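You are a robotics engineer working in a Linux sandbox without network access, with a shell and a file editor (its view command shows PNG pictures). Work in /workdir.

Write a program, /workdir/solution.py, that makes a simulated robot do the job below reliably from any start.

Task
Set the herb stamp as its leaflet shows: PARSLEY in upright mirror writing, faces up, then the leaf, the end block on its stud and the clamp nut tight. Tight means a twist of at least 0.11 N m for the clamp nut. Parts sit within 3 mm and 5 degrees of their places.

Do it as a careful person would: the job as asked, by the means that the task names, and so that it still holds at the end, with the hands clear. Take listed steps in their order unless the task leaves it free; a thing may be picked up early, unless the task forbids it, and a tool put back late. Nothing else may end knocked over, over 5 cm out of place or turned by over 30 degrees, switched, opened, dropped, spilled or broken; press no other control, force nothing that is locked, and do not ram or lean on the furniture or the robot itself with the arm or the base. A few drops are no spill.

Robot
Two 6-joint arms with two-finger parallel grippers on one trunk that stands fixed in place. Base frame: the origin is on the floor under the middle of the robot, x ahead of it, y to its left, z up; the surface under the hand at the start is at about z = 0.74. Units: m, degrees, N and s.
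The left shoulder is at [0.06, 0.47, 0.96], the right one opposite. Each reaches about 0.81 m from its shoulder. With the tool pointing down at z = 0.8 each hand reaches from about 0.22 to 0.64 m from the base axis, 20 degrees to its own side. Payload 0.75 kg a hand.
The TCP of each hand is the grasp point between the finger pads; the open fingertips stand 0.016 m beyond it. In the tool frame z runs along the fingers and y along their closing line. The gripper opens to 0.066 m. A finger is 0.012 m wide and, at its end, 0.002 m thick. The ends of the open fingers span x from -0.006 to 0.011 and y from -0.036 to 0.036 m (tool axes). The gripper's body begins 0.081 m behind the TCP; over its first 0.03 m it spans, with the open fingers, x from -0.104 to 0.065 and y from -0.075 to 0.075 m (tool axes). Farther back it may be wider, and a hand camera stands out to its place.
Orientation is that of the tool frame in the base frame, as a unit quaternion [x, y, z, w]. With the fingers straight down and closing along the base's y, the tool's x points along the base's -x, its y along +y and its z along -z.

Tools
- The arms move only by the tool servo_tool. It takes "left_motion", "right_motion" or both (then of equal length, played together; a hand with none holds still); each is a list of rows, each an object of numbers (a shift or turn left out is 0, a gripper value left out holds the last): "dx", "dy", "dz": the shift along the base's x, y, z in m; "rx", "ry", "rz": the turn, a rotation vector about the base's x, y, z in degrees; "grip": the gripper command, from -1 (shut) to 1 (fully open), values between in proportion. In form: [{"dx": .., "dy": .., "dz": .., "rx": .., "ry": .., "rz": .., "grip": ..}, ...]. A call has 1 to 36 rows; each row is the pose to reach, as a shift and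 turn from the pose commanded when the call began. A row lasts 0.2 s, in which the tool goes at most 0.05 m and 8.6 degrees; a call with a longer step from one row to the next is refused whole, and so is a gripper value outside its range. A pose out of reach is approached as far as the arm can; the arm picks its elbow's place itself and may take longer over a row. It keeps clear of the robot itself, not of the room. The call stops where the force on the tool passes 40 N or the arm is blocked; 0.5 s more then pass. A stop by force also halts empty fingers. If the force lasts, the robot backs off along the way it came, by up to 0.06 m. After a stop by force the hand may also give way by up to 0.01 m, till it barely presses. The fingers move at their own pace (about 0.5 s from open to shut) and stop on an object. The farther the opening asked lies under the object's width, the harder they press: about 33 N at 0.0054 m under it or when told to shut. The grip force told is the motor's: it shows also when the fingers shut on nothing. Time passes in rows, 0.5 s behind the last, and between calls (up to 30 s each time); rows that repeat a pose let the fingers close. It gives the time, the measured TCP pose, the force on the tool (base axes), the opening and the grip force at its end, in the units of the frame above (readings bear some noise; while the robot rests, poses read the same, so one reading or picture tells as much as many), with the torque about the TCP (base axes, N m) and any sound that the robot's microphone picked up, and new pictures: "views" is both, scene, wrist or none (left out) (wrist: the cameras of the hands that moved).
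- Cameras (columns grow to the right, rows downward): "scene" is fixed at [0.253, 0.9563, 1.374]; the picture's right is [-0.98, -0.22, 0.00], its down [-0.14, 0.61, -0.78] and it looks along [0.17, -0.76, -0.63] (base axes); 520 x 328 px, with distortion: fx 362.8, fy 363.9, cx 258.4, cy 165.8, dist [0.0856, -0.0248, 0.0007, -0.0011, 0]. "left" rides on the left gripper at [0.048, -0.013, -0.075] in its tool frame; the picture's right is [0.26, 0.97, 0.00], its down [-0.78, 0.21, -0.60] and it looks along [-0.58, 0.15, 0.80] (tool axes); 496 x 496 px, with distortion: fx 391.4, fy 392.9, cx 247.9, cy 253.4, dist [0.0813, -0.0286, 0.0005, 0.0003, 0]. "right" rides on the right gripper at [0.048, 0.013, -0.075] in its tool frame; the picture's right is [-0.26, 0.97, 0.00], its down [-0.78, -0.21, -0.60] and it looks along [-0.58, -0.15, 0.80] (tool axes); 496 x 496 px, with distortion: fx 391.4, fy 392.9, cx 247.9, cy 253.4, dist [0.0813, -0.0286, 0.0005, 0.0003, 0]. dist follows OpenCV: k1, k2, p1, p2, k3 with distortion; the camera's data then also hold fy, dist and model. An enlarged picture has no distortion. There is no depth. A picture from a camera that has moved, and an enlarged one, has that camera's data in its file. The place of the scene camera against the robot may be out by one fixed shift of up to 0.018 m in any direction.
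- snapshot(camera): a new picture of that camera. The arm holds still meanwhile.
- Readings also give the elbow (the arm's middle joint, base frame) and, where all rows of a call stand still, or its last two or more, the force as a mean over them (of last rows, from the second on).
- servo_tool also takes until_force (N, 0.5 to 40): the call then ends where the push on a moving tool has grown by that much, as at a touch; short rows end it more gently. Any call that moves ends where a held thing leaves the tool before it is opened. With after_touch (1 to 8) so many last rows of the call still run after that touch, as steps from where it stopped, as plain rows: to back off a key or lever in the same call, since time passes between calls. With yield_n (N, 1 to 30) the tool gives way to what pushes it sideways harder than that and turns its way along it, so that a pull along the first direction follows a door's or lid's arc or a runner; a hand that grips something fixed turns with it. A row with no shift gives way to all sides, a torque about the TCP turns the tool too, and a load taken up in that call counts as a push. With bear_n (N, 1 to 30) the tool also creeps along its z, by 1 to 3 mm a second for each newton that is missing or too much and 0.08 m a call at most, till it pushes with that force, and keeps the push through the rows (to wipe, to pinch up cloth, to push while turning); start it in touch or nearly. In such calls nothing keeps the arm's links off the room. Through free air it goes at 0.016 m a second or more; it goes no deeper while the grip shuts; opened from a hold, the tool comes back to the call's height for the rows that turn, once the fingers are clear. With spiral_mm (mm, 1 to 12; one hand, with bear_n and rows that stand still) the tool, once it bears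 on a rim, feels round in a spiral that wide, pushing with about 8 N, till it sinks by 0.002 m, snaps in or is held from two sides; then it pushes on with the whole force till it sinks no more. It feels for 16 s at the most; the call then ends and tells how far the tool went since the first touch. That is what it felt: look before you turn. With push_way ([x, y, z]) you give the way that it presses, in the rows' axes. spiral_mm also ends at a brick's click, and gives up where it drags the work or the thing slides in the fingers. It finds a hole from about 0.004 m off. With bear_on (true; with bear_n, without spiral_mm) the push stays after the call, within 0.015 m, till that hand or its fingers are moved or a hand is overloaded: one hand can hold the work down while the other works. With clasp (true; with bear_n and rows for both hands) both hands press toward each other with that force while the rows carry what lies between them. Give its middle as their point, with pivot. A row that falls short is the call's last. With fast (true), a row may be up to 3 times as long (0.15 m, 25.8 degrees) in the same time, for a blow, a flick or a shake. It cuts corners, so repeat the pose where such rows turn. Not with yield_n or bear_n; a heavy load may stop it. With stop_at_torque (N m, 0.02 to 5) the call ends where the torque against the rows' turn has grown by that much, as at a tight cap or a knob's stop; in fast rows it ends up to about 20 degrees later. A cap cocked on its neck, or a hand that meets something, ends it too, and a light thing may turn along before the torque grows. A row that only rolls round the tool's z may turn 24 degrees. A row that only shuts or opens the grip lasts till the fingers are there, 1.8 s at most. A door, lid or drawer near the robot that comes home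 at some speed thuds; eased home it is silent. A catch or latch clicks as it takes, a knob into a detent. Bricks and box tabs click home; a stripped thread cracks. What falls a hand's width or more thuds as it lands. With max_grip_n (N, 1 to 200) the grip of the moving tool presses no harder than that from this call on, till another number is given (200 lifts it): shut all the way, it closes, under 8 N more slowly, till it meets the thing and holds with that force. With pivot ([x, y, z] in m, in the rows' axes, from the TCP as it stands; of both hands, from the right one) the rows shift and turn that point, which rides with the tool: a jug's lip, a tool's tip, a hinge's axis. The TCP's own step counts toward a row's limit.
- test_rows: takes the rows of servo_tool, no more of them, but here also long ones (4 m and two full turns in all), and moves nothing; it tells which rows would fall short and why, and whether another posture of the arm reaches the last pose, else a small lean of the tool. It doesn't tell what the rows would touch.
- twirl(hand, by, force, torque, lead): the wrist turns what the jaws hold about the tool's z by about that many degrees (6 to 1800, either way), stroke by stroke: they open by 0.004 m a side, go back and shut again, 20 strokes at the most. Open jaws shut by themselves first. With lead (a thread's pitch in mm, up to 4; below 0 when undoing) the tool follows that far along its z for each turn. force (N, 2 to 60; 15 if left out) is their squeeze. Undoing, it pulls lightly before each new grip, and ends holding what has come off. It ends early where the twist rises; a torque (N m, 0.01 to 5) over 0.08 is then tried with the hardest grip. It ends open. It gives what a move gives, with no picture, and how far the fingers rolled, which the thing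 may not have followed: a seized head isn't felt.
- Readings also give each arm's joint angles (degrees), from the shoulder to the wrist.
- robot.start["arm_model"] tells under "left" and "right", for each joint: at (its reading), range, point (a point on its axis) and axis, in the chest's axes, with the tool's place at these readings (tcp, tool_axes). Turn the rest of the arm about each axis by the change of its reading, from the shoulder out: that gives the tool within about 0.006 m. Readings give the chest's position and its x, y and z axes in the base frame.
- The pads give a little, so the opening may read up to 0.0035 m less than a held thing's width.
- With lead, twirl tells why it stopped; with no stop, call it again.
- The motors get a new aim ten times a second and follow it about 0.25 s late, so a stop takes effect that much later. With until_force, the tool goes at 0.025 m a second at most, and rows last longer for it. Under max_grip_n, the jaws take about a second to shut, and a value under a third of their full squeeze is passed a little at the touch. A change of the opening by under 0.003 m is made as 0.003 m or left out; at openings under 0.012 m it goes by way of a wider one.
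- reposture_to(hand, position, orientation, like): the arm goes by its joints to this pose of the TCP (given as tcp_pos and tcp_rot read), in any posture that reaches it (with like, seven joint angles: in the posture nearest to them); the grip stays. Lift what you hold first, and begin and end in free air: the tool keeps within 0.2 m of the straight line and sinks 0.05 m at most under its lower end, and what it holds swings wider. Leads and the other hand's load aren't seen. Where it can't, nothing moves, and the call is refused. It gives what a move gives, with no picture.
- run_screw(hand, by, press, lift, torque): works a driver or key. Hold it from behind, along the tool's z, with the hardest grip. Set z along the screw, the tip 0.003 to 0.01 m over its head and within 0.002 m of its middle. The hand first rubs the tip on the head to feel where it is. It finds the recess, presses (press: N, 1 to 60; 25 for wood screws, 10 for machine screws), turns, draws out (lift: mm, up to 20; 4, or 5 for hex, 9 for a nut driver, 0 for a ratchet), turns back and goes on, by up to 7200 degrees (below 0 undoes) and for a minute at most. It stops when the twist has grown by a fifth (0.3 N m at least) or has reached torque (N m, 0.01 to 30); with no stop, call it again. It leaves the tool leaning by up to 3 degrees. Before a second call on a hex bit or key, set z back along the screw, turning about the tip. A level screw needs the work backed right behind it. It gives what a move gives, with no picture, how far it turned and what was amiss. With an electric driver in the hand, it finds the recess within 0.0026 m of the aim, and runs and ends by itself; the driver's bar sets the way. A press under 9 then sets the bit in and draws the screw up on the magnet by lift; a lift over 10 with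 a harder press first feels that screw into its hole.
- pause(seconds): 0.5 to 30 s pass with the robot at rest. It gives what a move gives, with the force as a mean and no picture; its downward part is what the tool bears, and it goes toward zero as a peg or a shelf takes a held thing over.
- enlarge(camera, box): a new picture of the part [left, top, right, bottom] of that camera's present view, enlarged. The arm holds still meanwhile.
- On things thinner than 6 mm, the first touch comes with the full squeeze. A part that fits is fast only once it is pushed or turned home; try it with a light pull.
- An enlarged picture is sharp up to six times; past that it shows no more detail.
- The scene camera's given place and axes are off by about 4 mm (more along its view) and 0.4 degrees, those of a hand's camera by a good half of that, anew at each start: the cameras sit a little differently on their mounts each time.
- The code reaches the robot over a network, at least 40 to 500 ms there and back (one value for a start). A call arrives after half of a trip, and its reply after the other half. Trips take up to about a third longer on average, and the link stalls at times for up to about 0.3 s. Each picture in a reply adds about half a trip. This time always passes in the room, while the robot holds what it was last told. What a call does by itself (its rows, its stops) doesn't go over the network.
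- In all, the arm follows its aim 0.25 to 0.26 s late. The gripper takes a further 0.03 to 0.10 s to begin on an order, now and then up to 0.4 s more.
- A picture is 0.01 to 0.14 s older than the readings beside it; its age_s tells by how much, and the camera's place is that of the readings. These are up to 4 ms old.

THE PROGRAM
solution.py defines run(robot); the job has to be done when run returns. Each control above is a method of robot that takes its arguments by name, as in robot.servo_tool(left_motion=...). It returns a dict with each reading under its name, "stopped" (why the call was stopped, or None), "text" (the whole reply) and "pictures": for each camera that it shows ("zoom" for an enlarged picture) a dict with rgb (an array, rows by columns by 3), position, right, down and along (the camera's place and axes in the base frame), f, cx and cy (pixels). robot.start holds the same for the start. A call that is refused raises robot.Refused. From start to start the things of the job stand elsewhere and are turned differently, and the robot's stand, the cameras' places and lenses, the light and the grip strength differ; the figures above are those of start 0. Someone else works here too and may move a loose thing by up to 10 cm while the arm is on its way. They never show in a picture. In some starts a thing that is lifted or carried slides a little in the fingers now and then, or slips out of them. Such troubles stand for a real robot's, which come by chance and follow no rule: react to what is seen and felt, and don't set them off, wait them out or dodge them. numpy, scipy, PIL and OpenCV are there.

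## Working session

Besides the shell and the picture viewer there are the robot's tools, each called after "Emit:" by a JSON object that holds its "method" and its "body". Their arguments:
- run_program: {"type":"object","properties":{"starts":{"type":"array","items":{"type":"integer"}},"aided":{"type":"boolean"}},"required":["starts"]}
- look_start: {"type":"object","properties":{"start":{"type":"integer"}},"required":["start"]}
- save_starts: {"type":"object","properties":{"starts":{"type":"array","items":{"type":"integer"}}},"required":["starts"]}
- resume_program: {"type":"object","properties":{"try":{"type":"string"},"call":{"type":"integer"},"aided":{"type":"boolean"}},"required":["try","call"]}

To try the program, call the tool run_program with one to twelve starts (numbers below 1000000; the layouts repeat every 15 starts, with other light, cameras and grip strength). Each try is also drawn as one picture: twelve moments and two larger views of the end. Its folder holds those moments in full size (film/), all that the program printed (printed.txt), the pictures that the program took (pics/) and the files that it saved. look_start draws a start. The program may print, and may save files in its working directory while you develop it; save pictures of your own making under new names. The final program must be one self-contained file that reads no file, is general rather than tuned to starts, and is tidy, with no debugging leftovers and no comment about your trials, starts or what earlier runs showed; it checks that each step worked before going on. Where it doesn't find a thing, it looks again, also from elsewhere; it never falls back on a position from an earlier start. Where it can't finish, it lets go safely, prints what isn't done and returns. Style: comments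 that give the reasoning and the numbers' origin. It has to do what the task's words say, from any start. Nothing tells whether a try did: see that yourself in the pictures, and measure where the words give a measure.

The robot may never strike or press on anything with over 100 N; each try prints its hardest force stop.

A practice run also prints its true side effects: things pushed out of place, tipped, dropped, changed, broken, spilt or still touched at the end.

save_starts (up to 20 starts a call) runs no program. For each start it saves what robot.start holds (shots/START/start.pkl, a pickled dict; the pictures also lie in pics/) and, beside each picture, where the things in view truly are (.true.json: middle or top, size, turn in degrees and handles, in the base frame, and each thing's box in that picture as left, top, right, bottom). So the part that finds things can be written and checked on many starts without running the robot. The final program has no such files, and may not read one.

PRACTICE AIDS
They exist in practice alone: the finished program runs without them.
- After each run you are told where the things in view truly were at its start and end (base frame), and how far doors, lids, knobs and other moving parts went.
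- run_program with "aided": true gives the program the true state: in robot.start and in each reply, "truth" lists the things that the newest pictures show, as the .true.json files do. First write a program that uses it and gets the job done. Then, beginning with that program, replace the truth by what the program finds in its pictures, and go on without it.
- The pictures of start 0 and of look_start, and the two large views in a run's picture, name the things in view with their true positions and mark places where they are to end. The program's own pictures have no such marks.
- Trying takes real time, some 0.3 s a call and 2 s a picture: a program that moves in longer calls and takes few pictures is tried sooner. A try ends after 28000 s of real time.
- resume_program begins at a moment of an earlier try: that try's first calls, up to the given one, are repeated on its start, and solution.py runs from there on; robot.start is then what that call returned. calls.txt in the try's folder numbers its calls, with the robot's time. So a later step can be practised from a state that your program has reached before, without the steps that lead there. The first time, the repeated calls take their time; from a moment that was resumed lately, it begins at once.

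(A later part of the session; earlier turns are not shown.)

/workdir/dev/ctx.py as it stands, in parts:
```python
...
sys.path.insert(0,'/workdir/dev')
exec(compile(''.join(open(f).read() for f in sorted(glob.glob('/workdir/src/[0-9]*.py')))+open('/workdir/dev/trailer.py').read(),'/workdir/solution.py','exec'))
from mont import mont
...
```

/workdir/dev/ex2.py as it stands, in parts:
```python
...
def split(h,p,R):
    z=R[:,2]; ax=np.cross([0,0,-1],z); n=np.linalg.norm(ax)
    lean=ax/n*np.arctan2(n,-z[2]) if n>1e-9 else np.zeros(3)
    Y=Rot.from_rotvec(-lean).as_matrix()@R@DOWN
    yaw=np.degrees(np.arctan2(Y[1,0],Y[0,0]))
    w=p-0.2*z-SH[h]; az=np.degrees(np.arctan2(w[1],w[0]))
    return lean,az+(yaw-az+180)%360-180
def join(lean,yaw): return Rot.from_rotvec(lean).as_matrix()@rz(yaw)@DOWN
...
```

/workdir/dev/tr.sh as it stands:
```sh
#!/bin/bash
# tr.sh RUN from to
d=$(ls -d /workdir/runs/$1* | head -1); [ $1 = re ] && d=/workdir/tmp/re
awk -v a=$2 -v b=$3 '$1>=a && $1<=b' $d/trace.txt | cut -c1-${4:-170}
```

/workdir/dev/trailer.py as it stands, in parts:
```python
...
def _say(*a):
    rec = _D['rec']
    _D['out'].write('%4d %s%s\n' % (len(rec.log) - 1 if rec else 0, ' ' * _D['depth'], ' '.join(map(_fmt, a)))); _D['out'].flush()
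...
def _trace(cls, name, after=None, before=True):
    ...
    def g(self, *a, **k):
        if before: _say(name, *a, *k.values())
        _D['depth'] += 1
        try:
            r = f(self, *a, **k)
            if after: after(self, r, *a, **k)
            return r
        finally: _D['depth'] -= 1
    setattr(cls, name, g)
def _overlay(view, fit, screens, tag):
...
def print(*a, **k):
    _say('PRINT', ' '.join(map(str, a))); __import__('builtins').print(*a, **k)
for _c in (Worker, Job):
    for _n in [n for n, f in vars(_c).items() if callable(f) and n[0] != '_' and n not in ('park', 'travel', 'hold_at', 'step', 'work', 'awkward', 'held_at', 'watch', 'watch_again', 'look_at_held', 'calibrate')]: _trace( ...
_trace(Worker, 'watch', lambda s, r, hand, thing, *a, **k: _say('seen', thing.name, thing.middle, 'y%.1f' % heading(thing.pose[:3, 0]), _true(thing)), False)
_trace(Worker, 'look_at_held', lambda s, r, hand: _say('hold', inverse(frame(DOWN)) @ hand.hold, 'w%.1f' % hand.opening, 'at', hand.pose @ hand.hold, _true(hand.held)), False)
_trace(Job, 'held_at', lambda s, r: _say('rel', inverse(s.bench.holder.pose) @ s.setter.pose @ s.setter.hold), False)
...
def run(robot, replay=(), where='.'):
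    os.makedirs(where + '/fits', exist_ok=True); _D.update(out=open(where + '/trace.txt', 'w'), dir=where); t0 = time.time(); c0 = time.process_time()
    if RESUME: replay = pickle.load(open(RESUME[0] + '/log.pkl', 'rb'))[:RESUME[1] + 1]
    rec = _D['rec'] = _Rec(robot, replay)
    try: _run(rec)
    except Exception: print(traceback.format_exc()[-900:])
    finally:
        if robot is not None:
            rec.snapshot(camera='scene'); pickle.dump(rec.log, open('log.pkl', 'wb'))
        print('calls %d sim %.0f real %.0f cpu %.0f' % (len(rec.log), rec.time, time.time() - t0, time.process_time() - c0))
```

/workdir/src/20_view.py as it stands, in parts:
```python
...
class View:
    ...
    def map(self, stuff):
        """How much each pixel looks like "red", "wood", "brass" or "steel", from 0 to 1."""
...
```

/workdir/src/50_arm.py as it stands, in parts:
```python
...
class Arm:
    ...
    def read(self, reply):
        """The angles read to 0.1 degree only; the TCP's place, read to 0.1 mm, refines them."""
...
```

```bash
cd /workdir/dev; python - <<'E'
s=open('trailer.py').read()
s=s.replace("            if after: after(self, r, *a, **k)\n","            try:\n                if after: after(self, r, *a, **k)\n            except Exception as e: _say('HOOK', name, repr(e))\n")
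s=s.replace("lambda s, r, hand: _say('hold'","lambda s, r, hand, **k: _say('hold'")
s=s.replace("except Exception: print(traceback.format_exc()[-900:])","except Exception: _say(traceback.format_exc()); print('CRASH', traceback.format_exc().strip().split('\\n')[-1][:150])")
s=s.replace("_say('PRINT', ' '.join(map(str, a))); __import__('builtins').print(*a, **k)","_say('PRINT', ' '.join(map(str, a)))\n    if not str(a[0]).startswith(('Trouble', 'Looking', 'The clamp')): __import__('builtins').print(*a, **k)")
open('trailer.py','w').write(s)
E
cat > sm.sh <<'E'
#!/bin/bash
# sm.sh RUNPREFIX : one line per step
for d in /workdir/runs/$1*; do echo "== $(basename $d)"; grep -E "^ *[0-9]+ +(PRINT|STOP|HOOK)|^ *[0-9]+ (set_part|ferry|bring_holder|tighten_again)|^ *[0-9]+  ferry" $d/trace.txt | sed -E 's/ grasp.*//; s/ +/ /g; s/ PRINT//; s/ set_part/ +/; s/Trouble: (the )?/!/; s/ \([0-9]+\)$//' | cut -c1-${2:-60} | tr '\n' ';' | sed 's/; /;/g' | cut -c1-${3:-1500}; echo; done
E
bash sm.sh 026; cd ..; bash dev/tr.sh 026_start123 30 75 160 | grep -v "^ *3[0-9]  [A-Z] "
```

```text
== 026_start121
 40 bring_holder;53 bring_holder;65 + P;87 ferry A;94 e "solution.py", line 2218, in run;95 calls 96 sim 244 real 217 cpu 47;

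== 026_start122
 35 bring_holder;40 !holder lies otherwise than it seemed to;40 bring_holder;45 !holder lies otherwise than it seemed to;47 bring_holder;61 ferry P;73 e "solution.py", line 2218, in run;74 calls 75 sim 214 real 222 cpu 48;

== 026_start123
 47 bring_holder;57 bring_holder;67 bring_holder;76 bring_holder;85 bring_holder;94 bring_holder;103 bring_holder;112 bring_holder;121 bring_holder;130 bring_holder;139 bring_holder;148 bring_holder;157 bring_holder;166 bring_holder;175 bring_holder;184 bring_holder;193 bring_holder;202 bring_holder;211 bring_holder;220 bring_holder;229 bring_holder;238 bring_holder;247 bring_holder;256 bring_holder;266 bring_holder;275 bring_holder;284 bring_holder;293 bring_holder;302 bring_holder;311 bring_holder;320 bring_holder;329 bring_holder;339 bring_holder;339 ferry end block;344 !end block is not where it was;344 Looking for the end block;349 bring_holder;364 ferry P;372 e "solution.py", line 2218, in run;373 calls 374 sim 831 real 469 cpu 127;

== 026_start124
 39 bring_holder;59 + P;77 + A;97 ferry R;110 e "solution.py", line 2218, in run;111 calls 112 sim 302 real 237 cpu 44;

== 026_start125
 38 bring_holder;38 ferry leaf;49 ~~~~~~~^^;50 calls 51 sim 158 real 226 cpu 65;

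== 026_start126
 43 bring_holder;43 ferry R;53 ~~~~~~~^^;54 calls 55 sim 163 real 206 cpu 45;

== 026_start127
 39 bring_holder;53 ferry P;61 e "solution.py", line 2218, in run;62 calls 63 sim 183 real 235 cpu 63;

== 026_start129
 43 ferry P;55 e "solution.py", line 2218, in run;56 calls 57 sim 172 real 184 cpu 38;

  30     move l [520.3 302.4 980.0|y-45.0 l20.0] off [-0.2 -1.8 -3.3] F [ 2.4 -1.5  0.3] w66.0
  32     move l [542.5 384.9 980.0|y-10.0 l20.0] off [-0.5  0.2 -1. ] F [ 1.3 -0.2  0.1] w66.0
  34     move l [493.2 393.6 980.0|y-10.0 l20.0] off [ 0.6  0.8 -1.8] F [ 0.4 -0.2 -0.7] w66.0
  36     move l [296.3 511.7 980.0|y60.0 l20.0] off [-0.8  0.1  4.5] F [ 0.3  0.2 -0.3] w66.0
  38     move l [394.7 529.0 980.0|y10.0 l20.0] off [ 1.2 -1.9 -3.3] F [ 0.7 -0.2  0.1] w66.0
  40     move l [542.5 555.1 980.0|y-15.0 l20.0] off [-1.3  1.2  0.5] F [-7.2 -0.7 -2.3] w66.0
  41    offsets left [ 0.  -0.1  0.1  2.5  0.8 -0. ] [1.2 0.2 0.3 0.2 0.4 0.2]
  41    offsets right [0. 0. 0. 0. 0. 0.] [1.2 1.  1.  3.  3.  1.5]
  41   more_landmarks left
  41    offsets left [ 0.  -0.1  0.1  2.5  0.8 -0. ] [1.2 0.2 0.3 0.2 0.4 0.2]
  41    offsets right [0. 0. 0. 0. 0. 0.] [1.2 1.  1.  3.  3.  1.5]
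  41   more_landmarks right
  41    look_over [543.  127.7 767.3] 190 980.00 (right)
  42      move l [260.0 600.0 980.0|y-0.0 l0.0] off [0.6 0.1 3. ] F [ 0.6 -0.4  0.1] w66.0
  44      move r [374.9 -94.6 980.0|y75.0 l20.0] off [-0.4  1.3 -7.2] F [1.  1.6 0.9] w66.0
  46      move r [527.6 -200.0 980.0|y80.0 l5.0] off [ 0.9  0.6 -5.3] F [5.1 2.  1. ] w66.0
  47    offsets left [-0.  -0.1  0.   2.5  0.8 -0.1] [0.5 0.2 0.3 0.2 0.4 0.2]
  47    offsets right [ 0.8 -0.1 -0.   0.7 -0.8 -1.1] [0.6 0.5 0.9 0.4 0.9 1. ]
  47  holder [385.  -36.6 738. ] y15 up1.0 true [373 -34 758] y15 t0
  47  P [568.   63.8 754.8] y15 up1.0 true [564  57 755] y13 t0
  47  A [661.3 115.2 756.2] y134 up1.0 true [657 107 755] y134 t0
  47  R [706.9 346.2 756. ] y-153 up1.0 true [706 337 755] y-153 t0
  47  S [586.1 127.5 753.2] y77 up1.0 true [582 122 755] y75 t0
  47  L [378.3 329.1 752.6] y-139 up1.0 true [378 324 755] y-140 t0
  47  E [773.9 411.9 751.8] y97 up1.0 true [770 401 755] y93 t0
  47  Y [356.5 204.  750.9] y17 up1.0 true [354 199 755] y16 t0
  47  leaf [428.6 326.4 751.8] y-28 up1.0 true [429 321 755] y-29 t0
  47  end block [402.3 110.8 742.6] y-76 up1.0 true [399 106 748] y-77 t0
  47  clamp nut [567.5 181.4 744.5] y0 up1.0 true [564 174 746] y-60 t0
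  47 choose_setter
  47 bring_holder
  47  take holder grasp(right w38 lean-10 skew0 along0 cost15)
  49    move r [373.6 -39.6 802.7|y-164.9 l10.0] off [-1.2 -1.6  0.8] F [-1.  -1.6 -0.2] w55.9
  50    track holder sup 0.61 seen 0.79 d [-13.8 16.7 -0.3|3.0 -1.0 -0.3] -> [367.3 -24.0 729.7|3.0 -1.0 14.8]
  50    seen holder [367.9 -24.9 747. ] y14.8 true [373 -34 758] y15 t0
  51    move r [365.7 -25.5 757.6|y-165.2 l10.0] off [2.4 1.  2.4] F [ 0.5  0.9 -1.3] w55.9
  52    track holder sup 0.92 seen 0.64 d [-0.3 -1.0 1.3|0.4 -1.0 -0.0] -> [367.8 -26.0 740.3|0.4 -1.0 14.8]
  52    seen holder [367.7 -26.1 748.3] y14.8 true [373 -34 758] y15 t0
  53    grip 0 w37.9 f33 [368.3 -24.9 759.8|y-165.5 l10.1]
  54   move r [369.8 -36.2 760.3|y-152.9 l10.0] off [ 2.3 -0.3 -0.4] F [1.3 3.5 0.4] w37.9
  54  let_go right
  55    grip 56.00 w55.9 f0 [371.9 -36.4 759.9|y-153.3 l10.1]
  56    move r [363.5 -41.0 814.1|y-153.3 l10.1] off [-2.3  0.3 -2.4] F [ 1.1  1.7 -0.5] w55.9
  57   track holder sup 0.88 seen 0.72 d [2.0 0.5 -0.1|0.7 -1.1 -0.4] -> [372.9 -35.4 740.3|0.7 -1.1 25.8]
  57   seen holder [372.8 -35.6 748.3] y25.8 true [377 -44 758] y26 t0
  57 bring_holder
  57  take holder grasp(right w38 lean0 skew0 along30 cost0)
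  59    move r [400.3 -22.3 814.3|y25.8 l0.0] off [-0.7 -1.5  1.6] F [-2.1 -4.   0.7] w55.9
  60    track holder sup 0.89 seen 0.48 d [-2.0 0.0 -0.6|-0.3 -0.5 -0.1] -> [371.0 -36.4 739.7|-0.3 -0.5 25.7]
  60    seen holder [370.9 -36.4 747.7] y25.7 true [377 -44 758] y26 t0
  61    move r [398.4 -23.2 758.7|y25.7 l0.0] off [-0.7  0.7  0.1] F [-1.3 -3.  -0.7] w55.9
  62    track holder sup 0.85 seen 0.51 d [-0.5 -0.1 -0.2|-0.5 -0.5 0.0] -> [370.5 -36.7 739.6|-0.5 -0.5 25.8]
  62    seen holder [370.4 -36.7 747.6] y25.8 true [377 -44 758] y26 t0
  63    grip 0 w37.9 f33 [397.7 -22.6 759.0|y25.8 l0.2]
  64   move r [400.5 -22.2 759.4|y25.8 l0.0] off [-2.6 -0.3 -0.4] F [-4.4 -4.   0.7] w37.9
  64  let_go right
  65    grip 56.00 w55.9 f0 [399.1 -22.5 759.3|y25.8 l0.4]
  66    move r [399.2 -22.1 814.3|y25.8 l0.4] off [ 0.3  1.  -3.9] F [1.3 1.3 0.2] w55.9
  67   track holder sup 0.90 seen 0.48 d [0.4 0.0 -0.2|-0.3 -0.5 -0.0] -> [370.5 -35.8 739.6|-0.3 -0.5 25.8]
  67   seen holder [370.4 -35.7 747.6] y25.8 true [377 -44 758] y26 t0
  67 bring_holder
  67  take holder grasp(right w38 lean0 skew0 along30 cost0)
  68    move r [397.9 -22.5 813.6|y25.8 l0.0] off [ 0.4 -0.8  0.6] F [-0.9 -2.2  0.3] w55.9
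  69    track holder sup 0.90 seen 0.48 d [0.0 -0.2 -0.1|-0.3 -0.4 -0.0] -> [370.5 -36.0 739.6|-0.3 -0.4 25.7]
  69    seen holder [370.4 -35.9 747.6] y25.7 true [377 -44 758] y26 t0
  70    move r [397.9 -22.7 758.6|y25.7 l0.0] off [ 0.2 -0.7  0.3] F [-1.5 -1.8  0.5] w55.9
  71    track holder sup 0.89 seen 0.50 d [-0.0 -0.2 -0.2|-0.5 -0.5 0.0] -> [370.5 -36.1 739.4|-0.5 -0.5 25.8]
  71    seen holder [370.4 -36.1 747.4] y25.8 true [377 -44 758] y26 t0
  72    grip 0 w37.9 f33 [398.9 -22.3 758.9|y25.7 l0.1]
  73   move r [398.9 -22.0 759.4|y25.8 l0.0] off [-0.1 -0.2 -0.4] F [-1.5 -1.5  0. ] w37.9
  73  let_go right
  74    grip 56.00 w55.9 f0 [399.4 -21.6 759.1|y25.8 l0.2]
  75    move r [399.3 -21.7 814.1|y25.8 l0.2] off [ 0.4  1.  -1.6] F [ 0.5  0.2 -1.4] w55.9
```

```bash
cd /workdir/dev; cat pl1.py; cd ..; bash dev/tr.sh 026_start122 35 61 160 | grep -v "^ *3[0-9]  [A-Z] " | grep -E "holder|take|STOP|PRINT|F \[" | head -40
```

```text
from sv5 import *
import json
def truth_bench(k):
    """bench from the truth of layout k"""
    T={}
    for f in glob.glob(f'/workdir/shots/{k}/pics/*.true.json')+glob.glob(f'/workdir/shots/{k}/*.true.json'):
        j=json.load(open(f)); 
        for t in (j if isinstance(j,list) else j.get('things',j.get('truth'))): T[t['name']]=t
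    B=Bench(); F=Floor.__new__(Floor); F.bare=np.ones(F.grid.xy.shape[:2],np.uint8); B.floor=F; all_={t.name:t for t in [*B.blocks.values(),B.holder,B.end_block,B.nut]}
    for name,t in T.items():
        s=shape_of(name); c=np.array(t['centre'])*1000
        if s is not None and s.name in all_:
            th=all_[s.name]; th.pose=true_pose(t); th.lost=False
            if t['tilt']>45: th.pose=frame(turn(EZ*t['yaw']),(c[0],c[1],0))@resting(s,EX if c[2]<750 else EY)
        else:
            h=np.array(t['size'])*500+5; m=np.zeros(F.bare.shape,np.float32); paint(m,F.grid.cells(corners(-h,h)@turn(EZ*t['yaw']).T+c),1); F.bare[m>0]=0
    return B
def picture(B,extra=()):
    G=Floor.grid; im=np.dstack([np.clip(255-B.floor.heights(B.known())*5,0,255).astype(np.uint8)]*3).copy()
    for y in(470,-470): cv2.circle(im,tuple(G.cells((60,y)).astype(int).tolist()),int(FAR*G.scale),(255,200,0),1)
    for a,b,c in extra: cv2.line(im,tuple(G.cells(a).astype(int).tolist()),tuple(G.cells(b).astype(int).tolist()),c,2)
    return np.rot90(im)[:,::-1][:,40:600].copy()
if __name__=='__main__':
  ims=[]; start=pickle.load(open('/workdir/shots/0/start.pkl','rb')); H=[Hand(Fake(start),s) for s in('left','right')]
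  for k in map(int,sys.argv[1:]):
    B=truth_bench(k); P=Planner(B,H); t0=time.time(); o=[]; ex=[]
    for h in H:
        aw=awkwardness(h,B.holder.pose[:2,3],heading(B.holder.pose[:3,0])); r=P.dragging(h) if aw>0 else (0,None,None,[])
        n=sum(beyond_reach(h,p.middle[:2])>25 for p in B.parts if p.pose is not None); o.append((0.4*r[0]+100*n,h,r,n))
    _,h,r,n=min(o,key=lambda x:x[0]); txt='%d %s costs %s ferries %d'%(k,h.side,[round(x[0]) if x[0]<1e9 else None for x in o],n)
    if r[1] is not None:
        txt+=' drag by %s lean %d along %d way %s awk %.0f'%(r[1].hand.side,r[1].lean,r[1].along,[p.name for p in r[3]],awkwardness(h,r[2][-1][:2,3],heading(r[2][-1][:3,0])))
        ex+=[(apply(p,(-103,0,0)),apply(p,(103,0,0)),(0,0,255) if i==3 else (150,150,255)) for i,p in enumerate(r[2][3::3])]
    txt+=' t %.0f'%(time.time()-t0); t0=time.time(); old=B.holder.pose
    if r[1] is not None: B.holder.pose=r[2][-1]
    for p in B.parts:
        if p.pose is None: txt+=' (%s?)'%p.name; continue
        g=P.setting_grasp(p,h)
        if g is None or g.cost>150:
            g,T=P.ferrying(p,h); c=g.cost if g else 0
            if g is None: txt+=' %s:NONE'%p.name; continue
            e=middle_of(p.shape,T@g.hold); txt+=' %s:%s%d/%d%s'%(p.name[:4],g.hand.side[0],g.lean,c,'!' if beyond_reach(h,e[:2])>20 else '')+('' if p.upright else '(up %.2f)'%(T@g.hold)[2,2]); ex.append((p.middle,e,(0,160,0)))
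    B.holder.pose=old; print(txt,'t %.0f'%(time.time()-t0)); ims.append(picture(B,ex))
  mont(ims,3,f'/workdir/tmp/m{sys.argv[1]}.png')
  35  holder [396.7 -65.7 748.5] y-165 up1.0 true [396 -64 758] y-164 t0
  35 bring_holder
  35  take holder grasp(right w38 lean0 skew0 along0 cost0)
  36    move l [260.0 600.0 980.0|y-0.0 l0.0] off [-1.6 -1.7  0.2] F [ 0.2  0.9 -0.5] w66.0
  39    move r [396.2 -65.8 814.5|y-165.2 l0.0] off [-3.8 -0.4 -7.6] F [0.7 0.2 0.2] w56.0
  40    track holder sup 0.22 seen 0.62 d [8.3 -7.2 6.3|4.0 -0.1 -0.9] -> [386.8 -60.9 746.8|4.0 -0.1 -166.1]
  40    seen holder [342.7 -37.1 747.5] y13.8 true [325 -41 758] y-166 t0
  40 PRINT Trouble: the holder lies otherwise than it seemed to
  40 bring_holder
  40  take holder grasp(right w38 lean0 skew0 along0 cost0)
  42    move r [343.2 -36.9 813.5|y13.8 l0.0] off [-0.1 -2.2 -1.2] F [-1.2 -1.1 -0.1] w56.0
  43    track holder sup 0.79 seen 0.53 d [-12.4 -0.7 0.3|-0.2 -0.0 0.0] -> [330.8 -40.7 739.8|-0.2 -0.0 13.8]
  43    seen holder [330.8 -40.6 747.8] y13.8 true [325 -41 758] y-166 t0
  44    move r [331.3 -40.5 758.8|y13.8 l0.0] off [ 0.4  1.9 -2.2] F [-0.6  0.5  0.3] w56.0
  45    track holder sup 0.80 seen 0.60 d [0.4 -0.5 -0.4|-1.0 0.1 -0.1] -> [331.3 -41.0 739.4|-1.0 0.1 13.8]
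  45    seen holder [327.  -41.8 747.6] y-166.3 true [325 -41 758] y-166 t0
  45 PRINT Trouble: the holder lies otherwise than it seemed to
  47   move r [331.0 -39.1 811.8|y13.7 l0.2] off [-1.6 -1.9 -4.9] F [-0.4 -0.7 -1.2] w66.0
  47 bring_holder
  47  take holder grasp(right w38 lean0 skew0 along0 cost0)
  49    move r [326.5 -42.0 813.6|y-166.3 l0.0] off [-0.5  0.   5.4] F [-2.  -3.4  1.2] w56.0
  50    track holder sup 0.97 seen 0.57 d [-1.0 -1.0 0.1|-0.6 -0.2 0.1] -> [327.8 -40.6 739.7|-0.6 -0.2 -166.2]
  50    seen holder [327.8 -40.7 747.7] y-166.2 true [325 -41 758] y-166 t0
  51    move r [327.3 -40.8 758.7|y-166.2 l0.0] off [ 1.5 -1.4 -2.1] F [-0.5 -1.4  0.3] w56.0
  52    track holder sup 0.95 seen 0.61 d [0.3 0.6 0.0|-0.2 -0.2 -0.1] -> [327.7 -41.4 739.7|-0.2 -0.2 -166.3]
  52    seen holder [327.7 -41.4 747.7] y-166.3 true [325 -41 758] y-166 t0
  53    move r [327.2 -41.6 758.7|y-166.3 l0.0] off [-1.1  2.1 -1.9] F [ 0.1  1.3 -0.9] w56.0
  55   move r [374.3 -89.7 757.2|y169.7 l0.0] off [-10.1   9.6  -0.6] F [-1.9  3.1  4.3] w37.9
  57    move r [374.8 -88.4 811.6|y169.9 l0.3] off [-0.3 -0.3 -2.3] F [-0.3 -0.4 -0.9] w55.9
  58   track holder sup 0.98 seen 0.64 d [-0.2 -0.9 -0.3|-1.2 -0.2 0.1] -> [365.2 -79.3 739.4|-1.2 -0.2 171.5]
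  58   seen holder [365.2 -79.5 747.4] y171.5 true [362 -79 758] y172 t0
  60   move r [419.6 -87.6 844.4|y171.5 l0.0] off [1.4 0.8 3.2] F [1.3 0.  0.2] w65.9
  61   track holder sup 0.97 seen 0.95 d [0.1 -0.0 0.8|0.4 0.1 0.0] -> [365.0 -79.4 740.1|0.4 0.1 171.5]
  61   seen holder [365.  -79.4 748.1] y171.5 true [362 -79 758] y172 t0
  61  take P grasp(left w17 lean0 skew0 along0 cost0)
```

```bash
cd /workdir; wc -l src/*; ls dev
```

```text
    87 src/10_geometry.py
   102 src/20_view.py
   162 src/30_fit.py
   139 src/40_shapes.py
   201 src/45_find.py
   216 src/50_arm.py
   173 src/60_hand.py
    56 src/65_calibrate.py
   266 src/70_bench.py
   264 src/80_plan.py
   461 src/90_job.py
  2127 total
__pycache__
cal1.py
cal2.py
cal3.py
cal4.py
cmd1.py
ctx.py
ed.py
err1.py
err2.py
ex.py
ex2.py
fing.py
fits.py
glyph_extract.py
glyph_poly.py
kin.py
lib.py
mont.py
pl1.py
pl2.py
pl3.py
plot.py
pr.py
rec.py
replay.py
sm.sh
survey_solution.py
sv.py
sv10.py
sv11.py
sv12.py
sv13.py
sv14.py
sv2.py
sv3.py
sv4.py
sv5.py
sv6.py
sv7.py
sv8.py
sv9.py
sw1.py
t1.py
t2.py
t3.py
t4.py
t5.py
t6.py
t7.py
t8.py
tr.sh
trailer.py
```

```bash
cd /workdir; cat src/10_geometry* src/20_view* src/30_fit*
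```

```text
import itertools

import cv2
import numpy as np
from scipy.spatial.transform import Rotation


class Trouble(Exception):
    """A step went wrong in a way that another look and another try may mend."""


class Defeat(Exception):
    """The job can't be finished."""


# ---------------------------------------------------------------------------------------------
# Geometry. Lengths are in millimetres and angles in degrees; poses are 4 x 4 matrices.
# ---------------------------------------------------------------------------------------------

EX, EY, EZ = np.eye(3)
TABLE = 740.0


def unit(v):
    return v / np.maximum(np.linalg.norm(v, axis=-1, keepdims=True), 1e-12)


def turn(rotvec):
    return cv2.Rodrigues(np.radians(np.asarray(rotvec, float)))[0]


def rotvec_of(R):
    return Rotation.from_matrix(R).as_rotvec(degrees=True)


def frame(R=None, p=(0, 0, 0)):
    T = np.eye(4)
    if R is not None:
        T[:3, :3] = R
    T[:3, 3] = p
    return T


def shift(x=0.0, y=0.0, z=0.0):
    return frame(None, (x, y, z))


def inverse(T):
    return frame(T[:3, :3].T, -T[:3, :3].T @ T[:3, 3])


def apply(T, points):
    return np.asarray(points, float) @ T[:3, :3].T + T[:3, 3]


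def wrap(angle):
    return (angle + 180.0) % 360.0 - 180.0


def heading(v):
    return np.degrees(np.arctan2(v[1], v[0]))


def angle_between(a, b):
    return np.degrees(np.arccos(np.clip(unit(a) @ unit(b), -1, 1)))


def swing(a, b):
    """The least rotation that takes direction a to direction b, as a rotation vector."""
    return unit(np.cross(a, b)) * angle_between(a, b)


def flat_distance(a, b):
    return float(np.hypot(a[0] - b[0], a[1] - b[1]))


def corners(low, high):
    return np.array(list(itertools.product(*zip(low, high))), float)


def behind_box(points, eye, low, high):
    """Which points the box hides from the eye (all in the box's own axes)."""
    way = eye - points
    way = np.where(np.abs(way) < 1e-9, 1e-9, way)
    a, b = (np.asarray(low) - points) / way, (np.asarray(high) - points) / way
    enter, leave = np.minimum(a, b).max(1), np.maximum(a, b).min(1)
    return leave > np.maximum(enter, 0)


# ---------------------------------------------------------------------------------------------
# Pictures
# ---------------------------------------------------------------------------------------------

def blur(image, sigma):
    return cv2.GaussianBlur(image, (0, 0), sigma)


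def disc(radius):
    return cv2.getStructuringElement(cv2.MORPH_ELLIPSE, (2 * int(radius) + 1,) * 2)


def ramp(x, zero, one):
    return np.clip((x - zero) / (one - zero), 0, 1).astype(np.float32)


def sample(image, uv):
    """The image's values at the places uv, of any shape (..., 2); zero outside it."""
    flat = np.asarray(uv, np.float32).reshape(-1, 2)
    count = len(flat)
    grid = np.resize(flat, (count // 1024 + 1, 1024, 2))
    values = cv2.remap(image, grid, None, cv2.INTER_LINEAR).reshape(-1, *image.shape[2:])
    return values[:count].reshape(np.shape(uv)[:-1] + image.shape[2:])


def blobs(mask):
    """Each connected patch of the mask, as an array of its pixels (column, row)."""
    count, labels, stats, _ = cv2.connectedComponentsWithStats(mask.astype(np.uint8))
    for k in range(1, count):
        x, y, w, h = stats[k, :4]
        yield np.argwhere(labels[y:y + h, x:x + w] == k)[:, ::-1] + (x, y)


class View:
    """A white-balanced pinhole picture, its camera's pose, and where it shows the room."""

    def __init__(self, rgb, f, centre, pose, clear):
        self.rgb, self.f, self.centre, self.pose, self.clear = rgb, f, np.array(centre), pose, clear
        self.eye = pose[:3, 3]
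        self.maps, self.blocks = {}, None

    def project(self, points):
        local = (np.asarray(points) - self.eye) @ self.pose[:3, :3]
        return self.f * local[..., :2] / np.maximum(local[..., 2:], 1.0) + self.centre

    def ray(self, uv):
        uv = (np.asarray(uv, float) - self.centre) / self.f
        return unit(np.concatenate([uv, np.ones_like(uv[..., :1])], -1) @ self.pose[:3, :3].T)

    def on_level(self, uv, z):
        """Where the rays through uv meet the height z."""
        way = self.ray(uv)
        return self.eye + way * (z - self.eye[2]) / np.minimum(way[..., 2:], -0.05)

    def scale_at(self, point):
        """Pixels per millimetre."""
        return self.f / np.linalg.norm(point - self.eye)

    def shows(self, points):
        return sample(self.clear, self.project(points)) > 0.99

    def patch(self, point, radius, scale):
        """The view turned toward the point and cut to that radius, at so many pixels per mm."""
        axes = turn(swing(self.pose[:3, 2], point - self.eye)) @ self.pose[:3, :3]
        half = int(radius * scale)
        patch = View(None, scale * np.linalg.norm(point - self.eye), (half, half),
                     frame(axes, self.eye), None)
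        lens = [np.array([[v.f, 0, v.centre[0]], [0, v.f, v.centre[1]], [0, 0, 1]])
                for v in (self, patch)]
        warp = lens[0] @ self.pose[:3, :3].T @ axes @ np.linalg.inv(lens[1])
        shrink = self.scale_at(point) / scale
        source = blur(self.rgb, 0.4 * shrink) if shrink > 1.5 else self.rgb
        size, flags = (2 * half + 1,) * 2, cv2.INTER_LINEAR | cv2.WARP_INVERSE_MAP
        patch.rgb = cv2.warpPerspective(source, warp, size, flags=flags,
                                        borderMode=cv2.BORDER_REPLICATE)
        patch.clear = cv2.warpPerspective(self.clear, warp, size, flags=flags)
        return patch

    def map(self, stuff):
        """How much each pixel looks like "red", "wood", "brass" or "steel", from 0 to 1."""
        if not self.maps:
            r, g, b = np.log(blur(self.rgb, 0.7) + 10).transpose(2, 0, 1)
            self.maps = {"r-g": r - g, "g-b": g - b, "light": (r + g + b) / 3}
        if stuff not in self.maps:
            self.maps[stuff] = STUFFS[stuff](self.maps["r-g"], self.maps["g-b"], self.maps["light"])
        return self.maps[stuff]


def bleached(light):
    """Wood and brass that face a lamp lose their colour as they near white."""
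    return np.maximum(light - 5.3, 0)


# Of the logarithms of red over green, green over blue, and brightness.
STUFFS = {
    "red": lambda rg, gb, light: ramp(rg - 0.7 * np.maximum(gb, 0), 0.15, 0.5),
    "wood": lambda rg, gb, light: ramp(rg + gb + 1.7 * bleached(light), 0.12, 0.4),
    "brass": lambda rg, gb, light: ramp(gb + 2.5 * bleached(light), 0.15, 0.6),
    "steel": lambda rg, gb, light: ramp(np.abs(rg) + np.abs(gb), 0.25, 0.1) * ramp(light, 5.4, 5.0),
}


# ---------------------------------------------------------------------------------------------
# Fitting a shape's edges to a picture
# ---------------------------------------------------------------------------------------------

# An edge is the RIM of a thing against what lies behind it, a CREASE between two of its faces,
# the outline of a red GLYPH, the lip of a dark HOLE, the holder's STUD, or an END of the holder.
RIM, CREASE, GLYPH, HOLE, STUD, END = KINDS = range(6)
# For each kind, more than this share is found of edges that are there, and less of others.
BARS = (0.0, 0.0, 0.62, 0.42, 0.42, 0.33)
# Brightness and two colour differences; the latter count more, as shadows leave them alone.
CHANNELS = np.array([[0.33, 0.8, 0.0], [0.34, -0.8, 0.8], [0.33, 0.0, -0.8]], np.float32)


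def edge_points(at, along, outward, kind):
    """Edges are held as rows of: place (3), direction (3), the way out of the thing (3), kind."""
    at = np.atleast_2d(at)
    columns = [np.broadcast_to(v, at.shape) for v in (at, along, outward)]
    return np.hstack(columns + [np.full((len(at), 1), kind)])


def line_edge(a, b, outward, kind, step):
    a, b = np.asarray(a, float), np.asarray(b, float)
    count = max(1, int(round(np.linalg.norm(b - a) / step)))
    share = (np.arange(count)[:, None] + 0.5) / count
    return edge_points(a + (b - a) * share, unit(b - a), outward, kind)


def box_edges(low, high, eye, step, rounding=0.0, trim=1.0):
    """The edges of a box with rounded edges that the eye sees; trim spares the corners."""
    low, high = np.asarray(low, float), np.asarray(high, float)
    middle, half, axes, found = (low + high) / 2, (high - low) / 2, np.eye(3), []
    for k, si, sj in itertools.product(range(3), (-1, 1), (-1, 1)):
        i, j = (k + 1) % 3, (k + 2) % 3
        ni, nj = si * axes[i], sj * axes[j]
        core = middle + ni * (half[i] - rounding) + nj * (half[j] - rounding)
        facing = int((eye - core) @ ni > rounding) + int((eye - core) @ nj > rounding)
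        if facing == 0:
            continue
        outward = unit(ni + nj)
        if facing == 1:
            graze = unit(np.cross(axes[k], eye - core))
            outward = graze * np.sign(graze @ outward)
        core, reach = core + rounding * outward, axes[k] * (half[k] - trim)
        found.append(line_edge(core - reach, core + reach, outward, (RIM, CREASE)[facing - 1], step))
    return np.vstack(found)


def circle_edge(centre, radius, kind, step):
    angle = np.linspace(0, 2 * np.pi, max(12, int(2 * np.pi * radius / step)), endpoint=False)
    outward = np.stack([np.cos(angle), np.sin(angle), 0 * angle], 1)
    return edge_points(centre + radius * outward, np.cross(EZ, outward), outward, kind)


def cylinder_edges(x, radius, foot, top, bevel, eye, step):
    """The seen edges of an upright cylinder about (x, 0), looked at from above."""
    toward = (eye - (x, 0, 0)) * (1, 1, 0)
    lid, base = (circle_edge(np.array([x, 0, z]), radius, RIM, step) for z in (top, foot + bevel))
    lid[:, :3] -= bevel * lid[:, 6:9]
    near = lid[:, 6:9] @ toward > radius
    lid[near, 9] = CREASE
    # The foot often lies in shadow, so it counts no more than a crease.
    base[:, 9] = CREASE
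    found = [lid, base[near]]
    if np.linalg.norm(toward) > 1.5 * radius:
        aside = np.degrees(np.arccos(radius / np.linalg.norm(toward)))
        for sign in (-1, 1):
            outward = turn(EZ * sign * aside) @ unit(toward)
            side = radius * outward + (x, 0, 0)
            found.append(line_edge(side + EZ * foot, side + EZ * top, outward, CREASE, step))
    return np.vstack(found)


def edges_in_picture(view, pose, edges):
    """Places in the room, places in the picture, and outward unit normals in the picture."""
    points = apply(pose, edges[:, :3])
    uv = view.project(points)
    along = view.project(points + 0.1 * edges[:, 3:6] @ pose[:3, :3].T) - uv
    outward = view.project(points + 0.1 * edges[:, 6:9] @ pose[:3, :3].T) - uv
    normal = unit(along[:, ::-1] * (1, -1))
    normal *= np.where((normal * outward).sum(1) < 0, -1, 1)[:, None]
    return points, uv, normal


def seen_edges(view, shape, pose, step, screens=()):
    """The shape's edge points that neither the fingers nor the screens (shape, pose) hide."""
    edges = shape.edges(apply(inverse(pose), view.eye), step)
    points = apply(pose, edges[:, :3])
    seen = view.shows(points)
    for other, other_pose in screens:
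        back = inverse(other_pose)
        seen &= ~behind_box(apply(back, points), apply(back, view.eye),
                            other.low - 0.4, other.high + 0.4)
    return edges[seen], float(seen.mean())


def find_steps(view, uv, normal, kind, reach):
    """Along each normal, the offset in pixels to the likeliest colour step, and its clearness."""
    offsets = np.arange(-np.ceil(reach) - 1.5, np.ceil(reach) + 1.51, 0.5)
    spots = uv[:, None] + offsets[:, None] * normal[:, None]
    beside = normal[:, None, ::-1] * (1, -1)
    profile = sum(sample(view.rgb, spots + k * beside) for k in (-1.5, 0, 1.5)) / 3
    change = (profile[:, 4:] - profile[:, :-4]) / (profile.mean((1, 2))[:, None, None] + 20)
    offsets = offsets[2:-2]
    strength = np.linalg.norm(change @ CHANNELS, axis=2)
    strength[kind == GLYPH] = np.maximum(change[kind == GLYPH, :, 1], 0)
    strength[kind == HOLE] = np.maximum(change[kind == HOLE].mean(2), 0)
    strength *= sample(view.clear, spots[:, 2:-2]) > 0.5
    left, mid, right = strength[:, :-2], strength[:, 1:-1], strength[:, 2:]
    merit = (mid >= left) * (mid > right) * mid / (mid + 0.25)
    best = np.argmax(merit * np.exp(-0.7 * (offsets[1:-1] / reach) ** 2), axis=1)
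    left, mid, right, merit = (v[np.arange(len(uv)), best] for v in (left, mid, right, merit))
    nudge = 0.25 * (left - right) / np.minimum(left - 2 * mid + right, -1e-6)
    return offsets[1:-1][best] + np.clip(nudge, -0.3, 0.3), ramp(mid, 0.02, 0.15) * (merit > 0)


class Fit:
    """A shape's pose in one picture. support is the share of its seen edges that were found.
    evidence tells for each kind of edge whether it is there (above 0), absent or out of sight (0)."""

    def __init__(self, shape, pose, support=0.0, seen=0.0, evidence=(0,) * len(KINDS)):
        self.shape, self.pose, self.support, self.seen = shape, pose, support, seen
        self.evidence = evidence

    @property
    def borne_out(self):
        """A block's outline doesn't tell its glyph, nor do the holder's sides a shift along them."""
        return self.support > 0.55 and self.seen > 0.06 and min(self.evidence[GLYPH], self.evidence[END]) > -0.02


def fit_shape(view, shape, pose, slack, prior=None, reach=5.0, screens=()):
    """Moves the pose till the shape's edges lie on the picture's.

    slack is how far the pose may stray from the prior, as standard deviations along and about
    the base axes (6 numbers), or as a whole covariance matrix."""
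    prior = pose if prior is None else prior
    slack = np.asarray(slack, float)
    stiffness = np.linalg.inv(slack if slack.ndim == 2 else np.diag(slack ** 2))
    step = max(shape.step, 3.0 / view.scale_at(pose[:3, 3]))
    for reach in (reach, reach, 0.6 * reach + 0.8, 0.3 * reach + 1.4, 2.0, 2.0):
        edges, seen = seen_edges(view, shape, pose, step, screens)
        if len(edges) < 12:
            return Fit(shape, pose)
        points, uv, normal = edges_in_picture(view, pose, edges)
        offset, clearness = find_steps(view, uv, normal, edges[:, 9], reach)
        # How each point's offset changes as the shape shifts and turns about its own origin.
        push = np.stack([((view.project(points + 0.1 * e) - uv) * normal).sum(1) * 10
                         for e in (EX, EY, EZ)], 1)
        slope = np.hstack([push, np.radians(np.cross(points - pose[:3, 3], push))])
        stray = np.r_[pose[:3, 3] - prior[:3, 3], rotvec_of(pose[:3, :3] @ prior[:3, :3].T)]
        # Neighbouring points share their errors, so each counts as if it were a pixel uncertain.
        worth = np.where(edges[:, 9] == CREASE, shape.crease_trust, 1.0)
        move = np.zeros(6)
        for width in (reach, 0.6 * reach, 0.4 * reach):
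            weight = worth * clearness / (1 + ((offset - slope @ move) / width) ** 2) ** 2
            move = np.linalg.solve(slope.T @ (slope * weight[:, None]) + stiffness,
                                   slope.T @ (weight * offset) - stiffness @ stray)
        pose = frame(turn(move[3:]) @ pose[:3, :3], pose[:3, 3] + move[:3])
    hit = clearness * np.exp(-0.5 * ((offset - slope @ move) / 0.9) ** 2)
    evidence = [(hit - BARS[k])[edges[:, 9] == k].sum() / ((edges[:, 9] == k).sum() + 2) for k in KINDS]
    return Fit(shape, pose, np.average(hit, weights=worth), seen, evidence)
```

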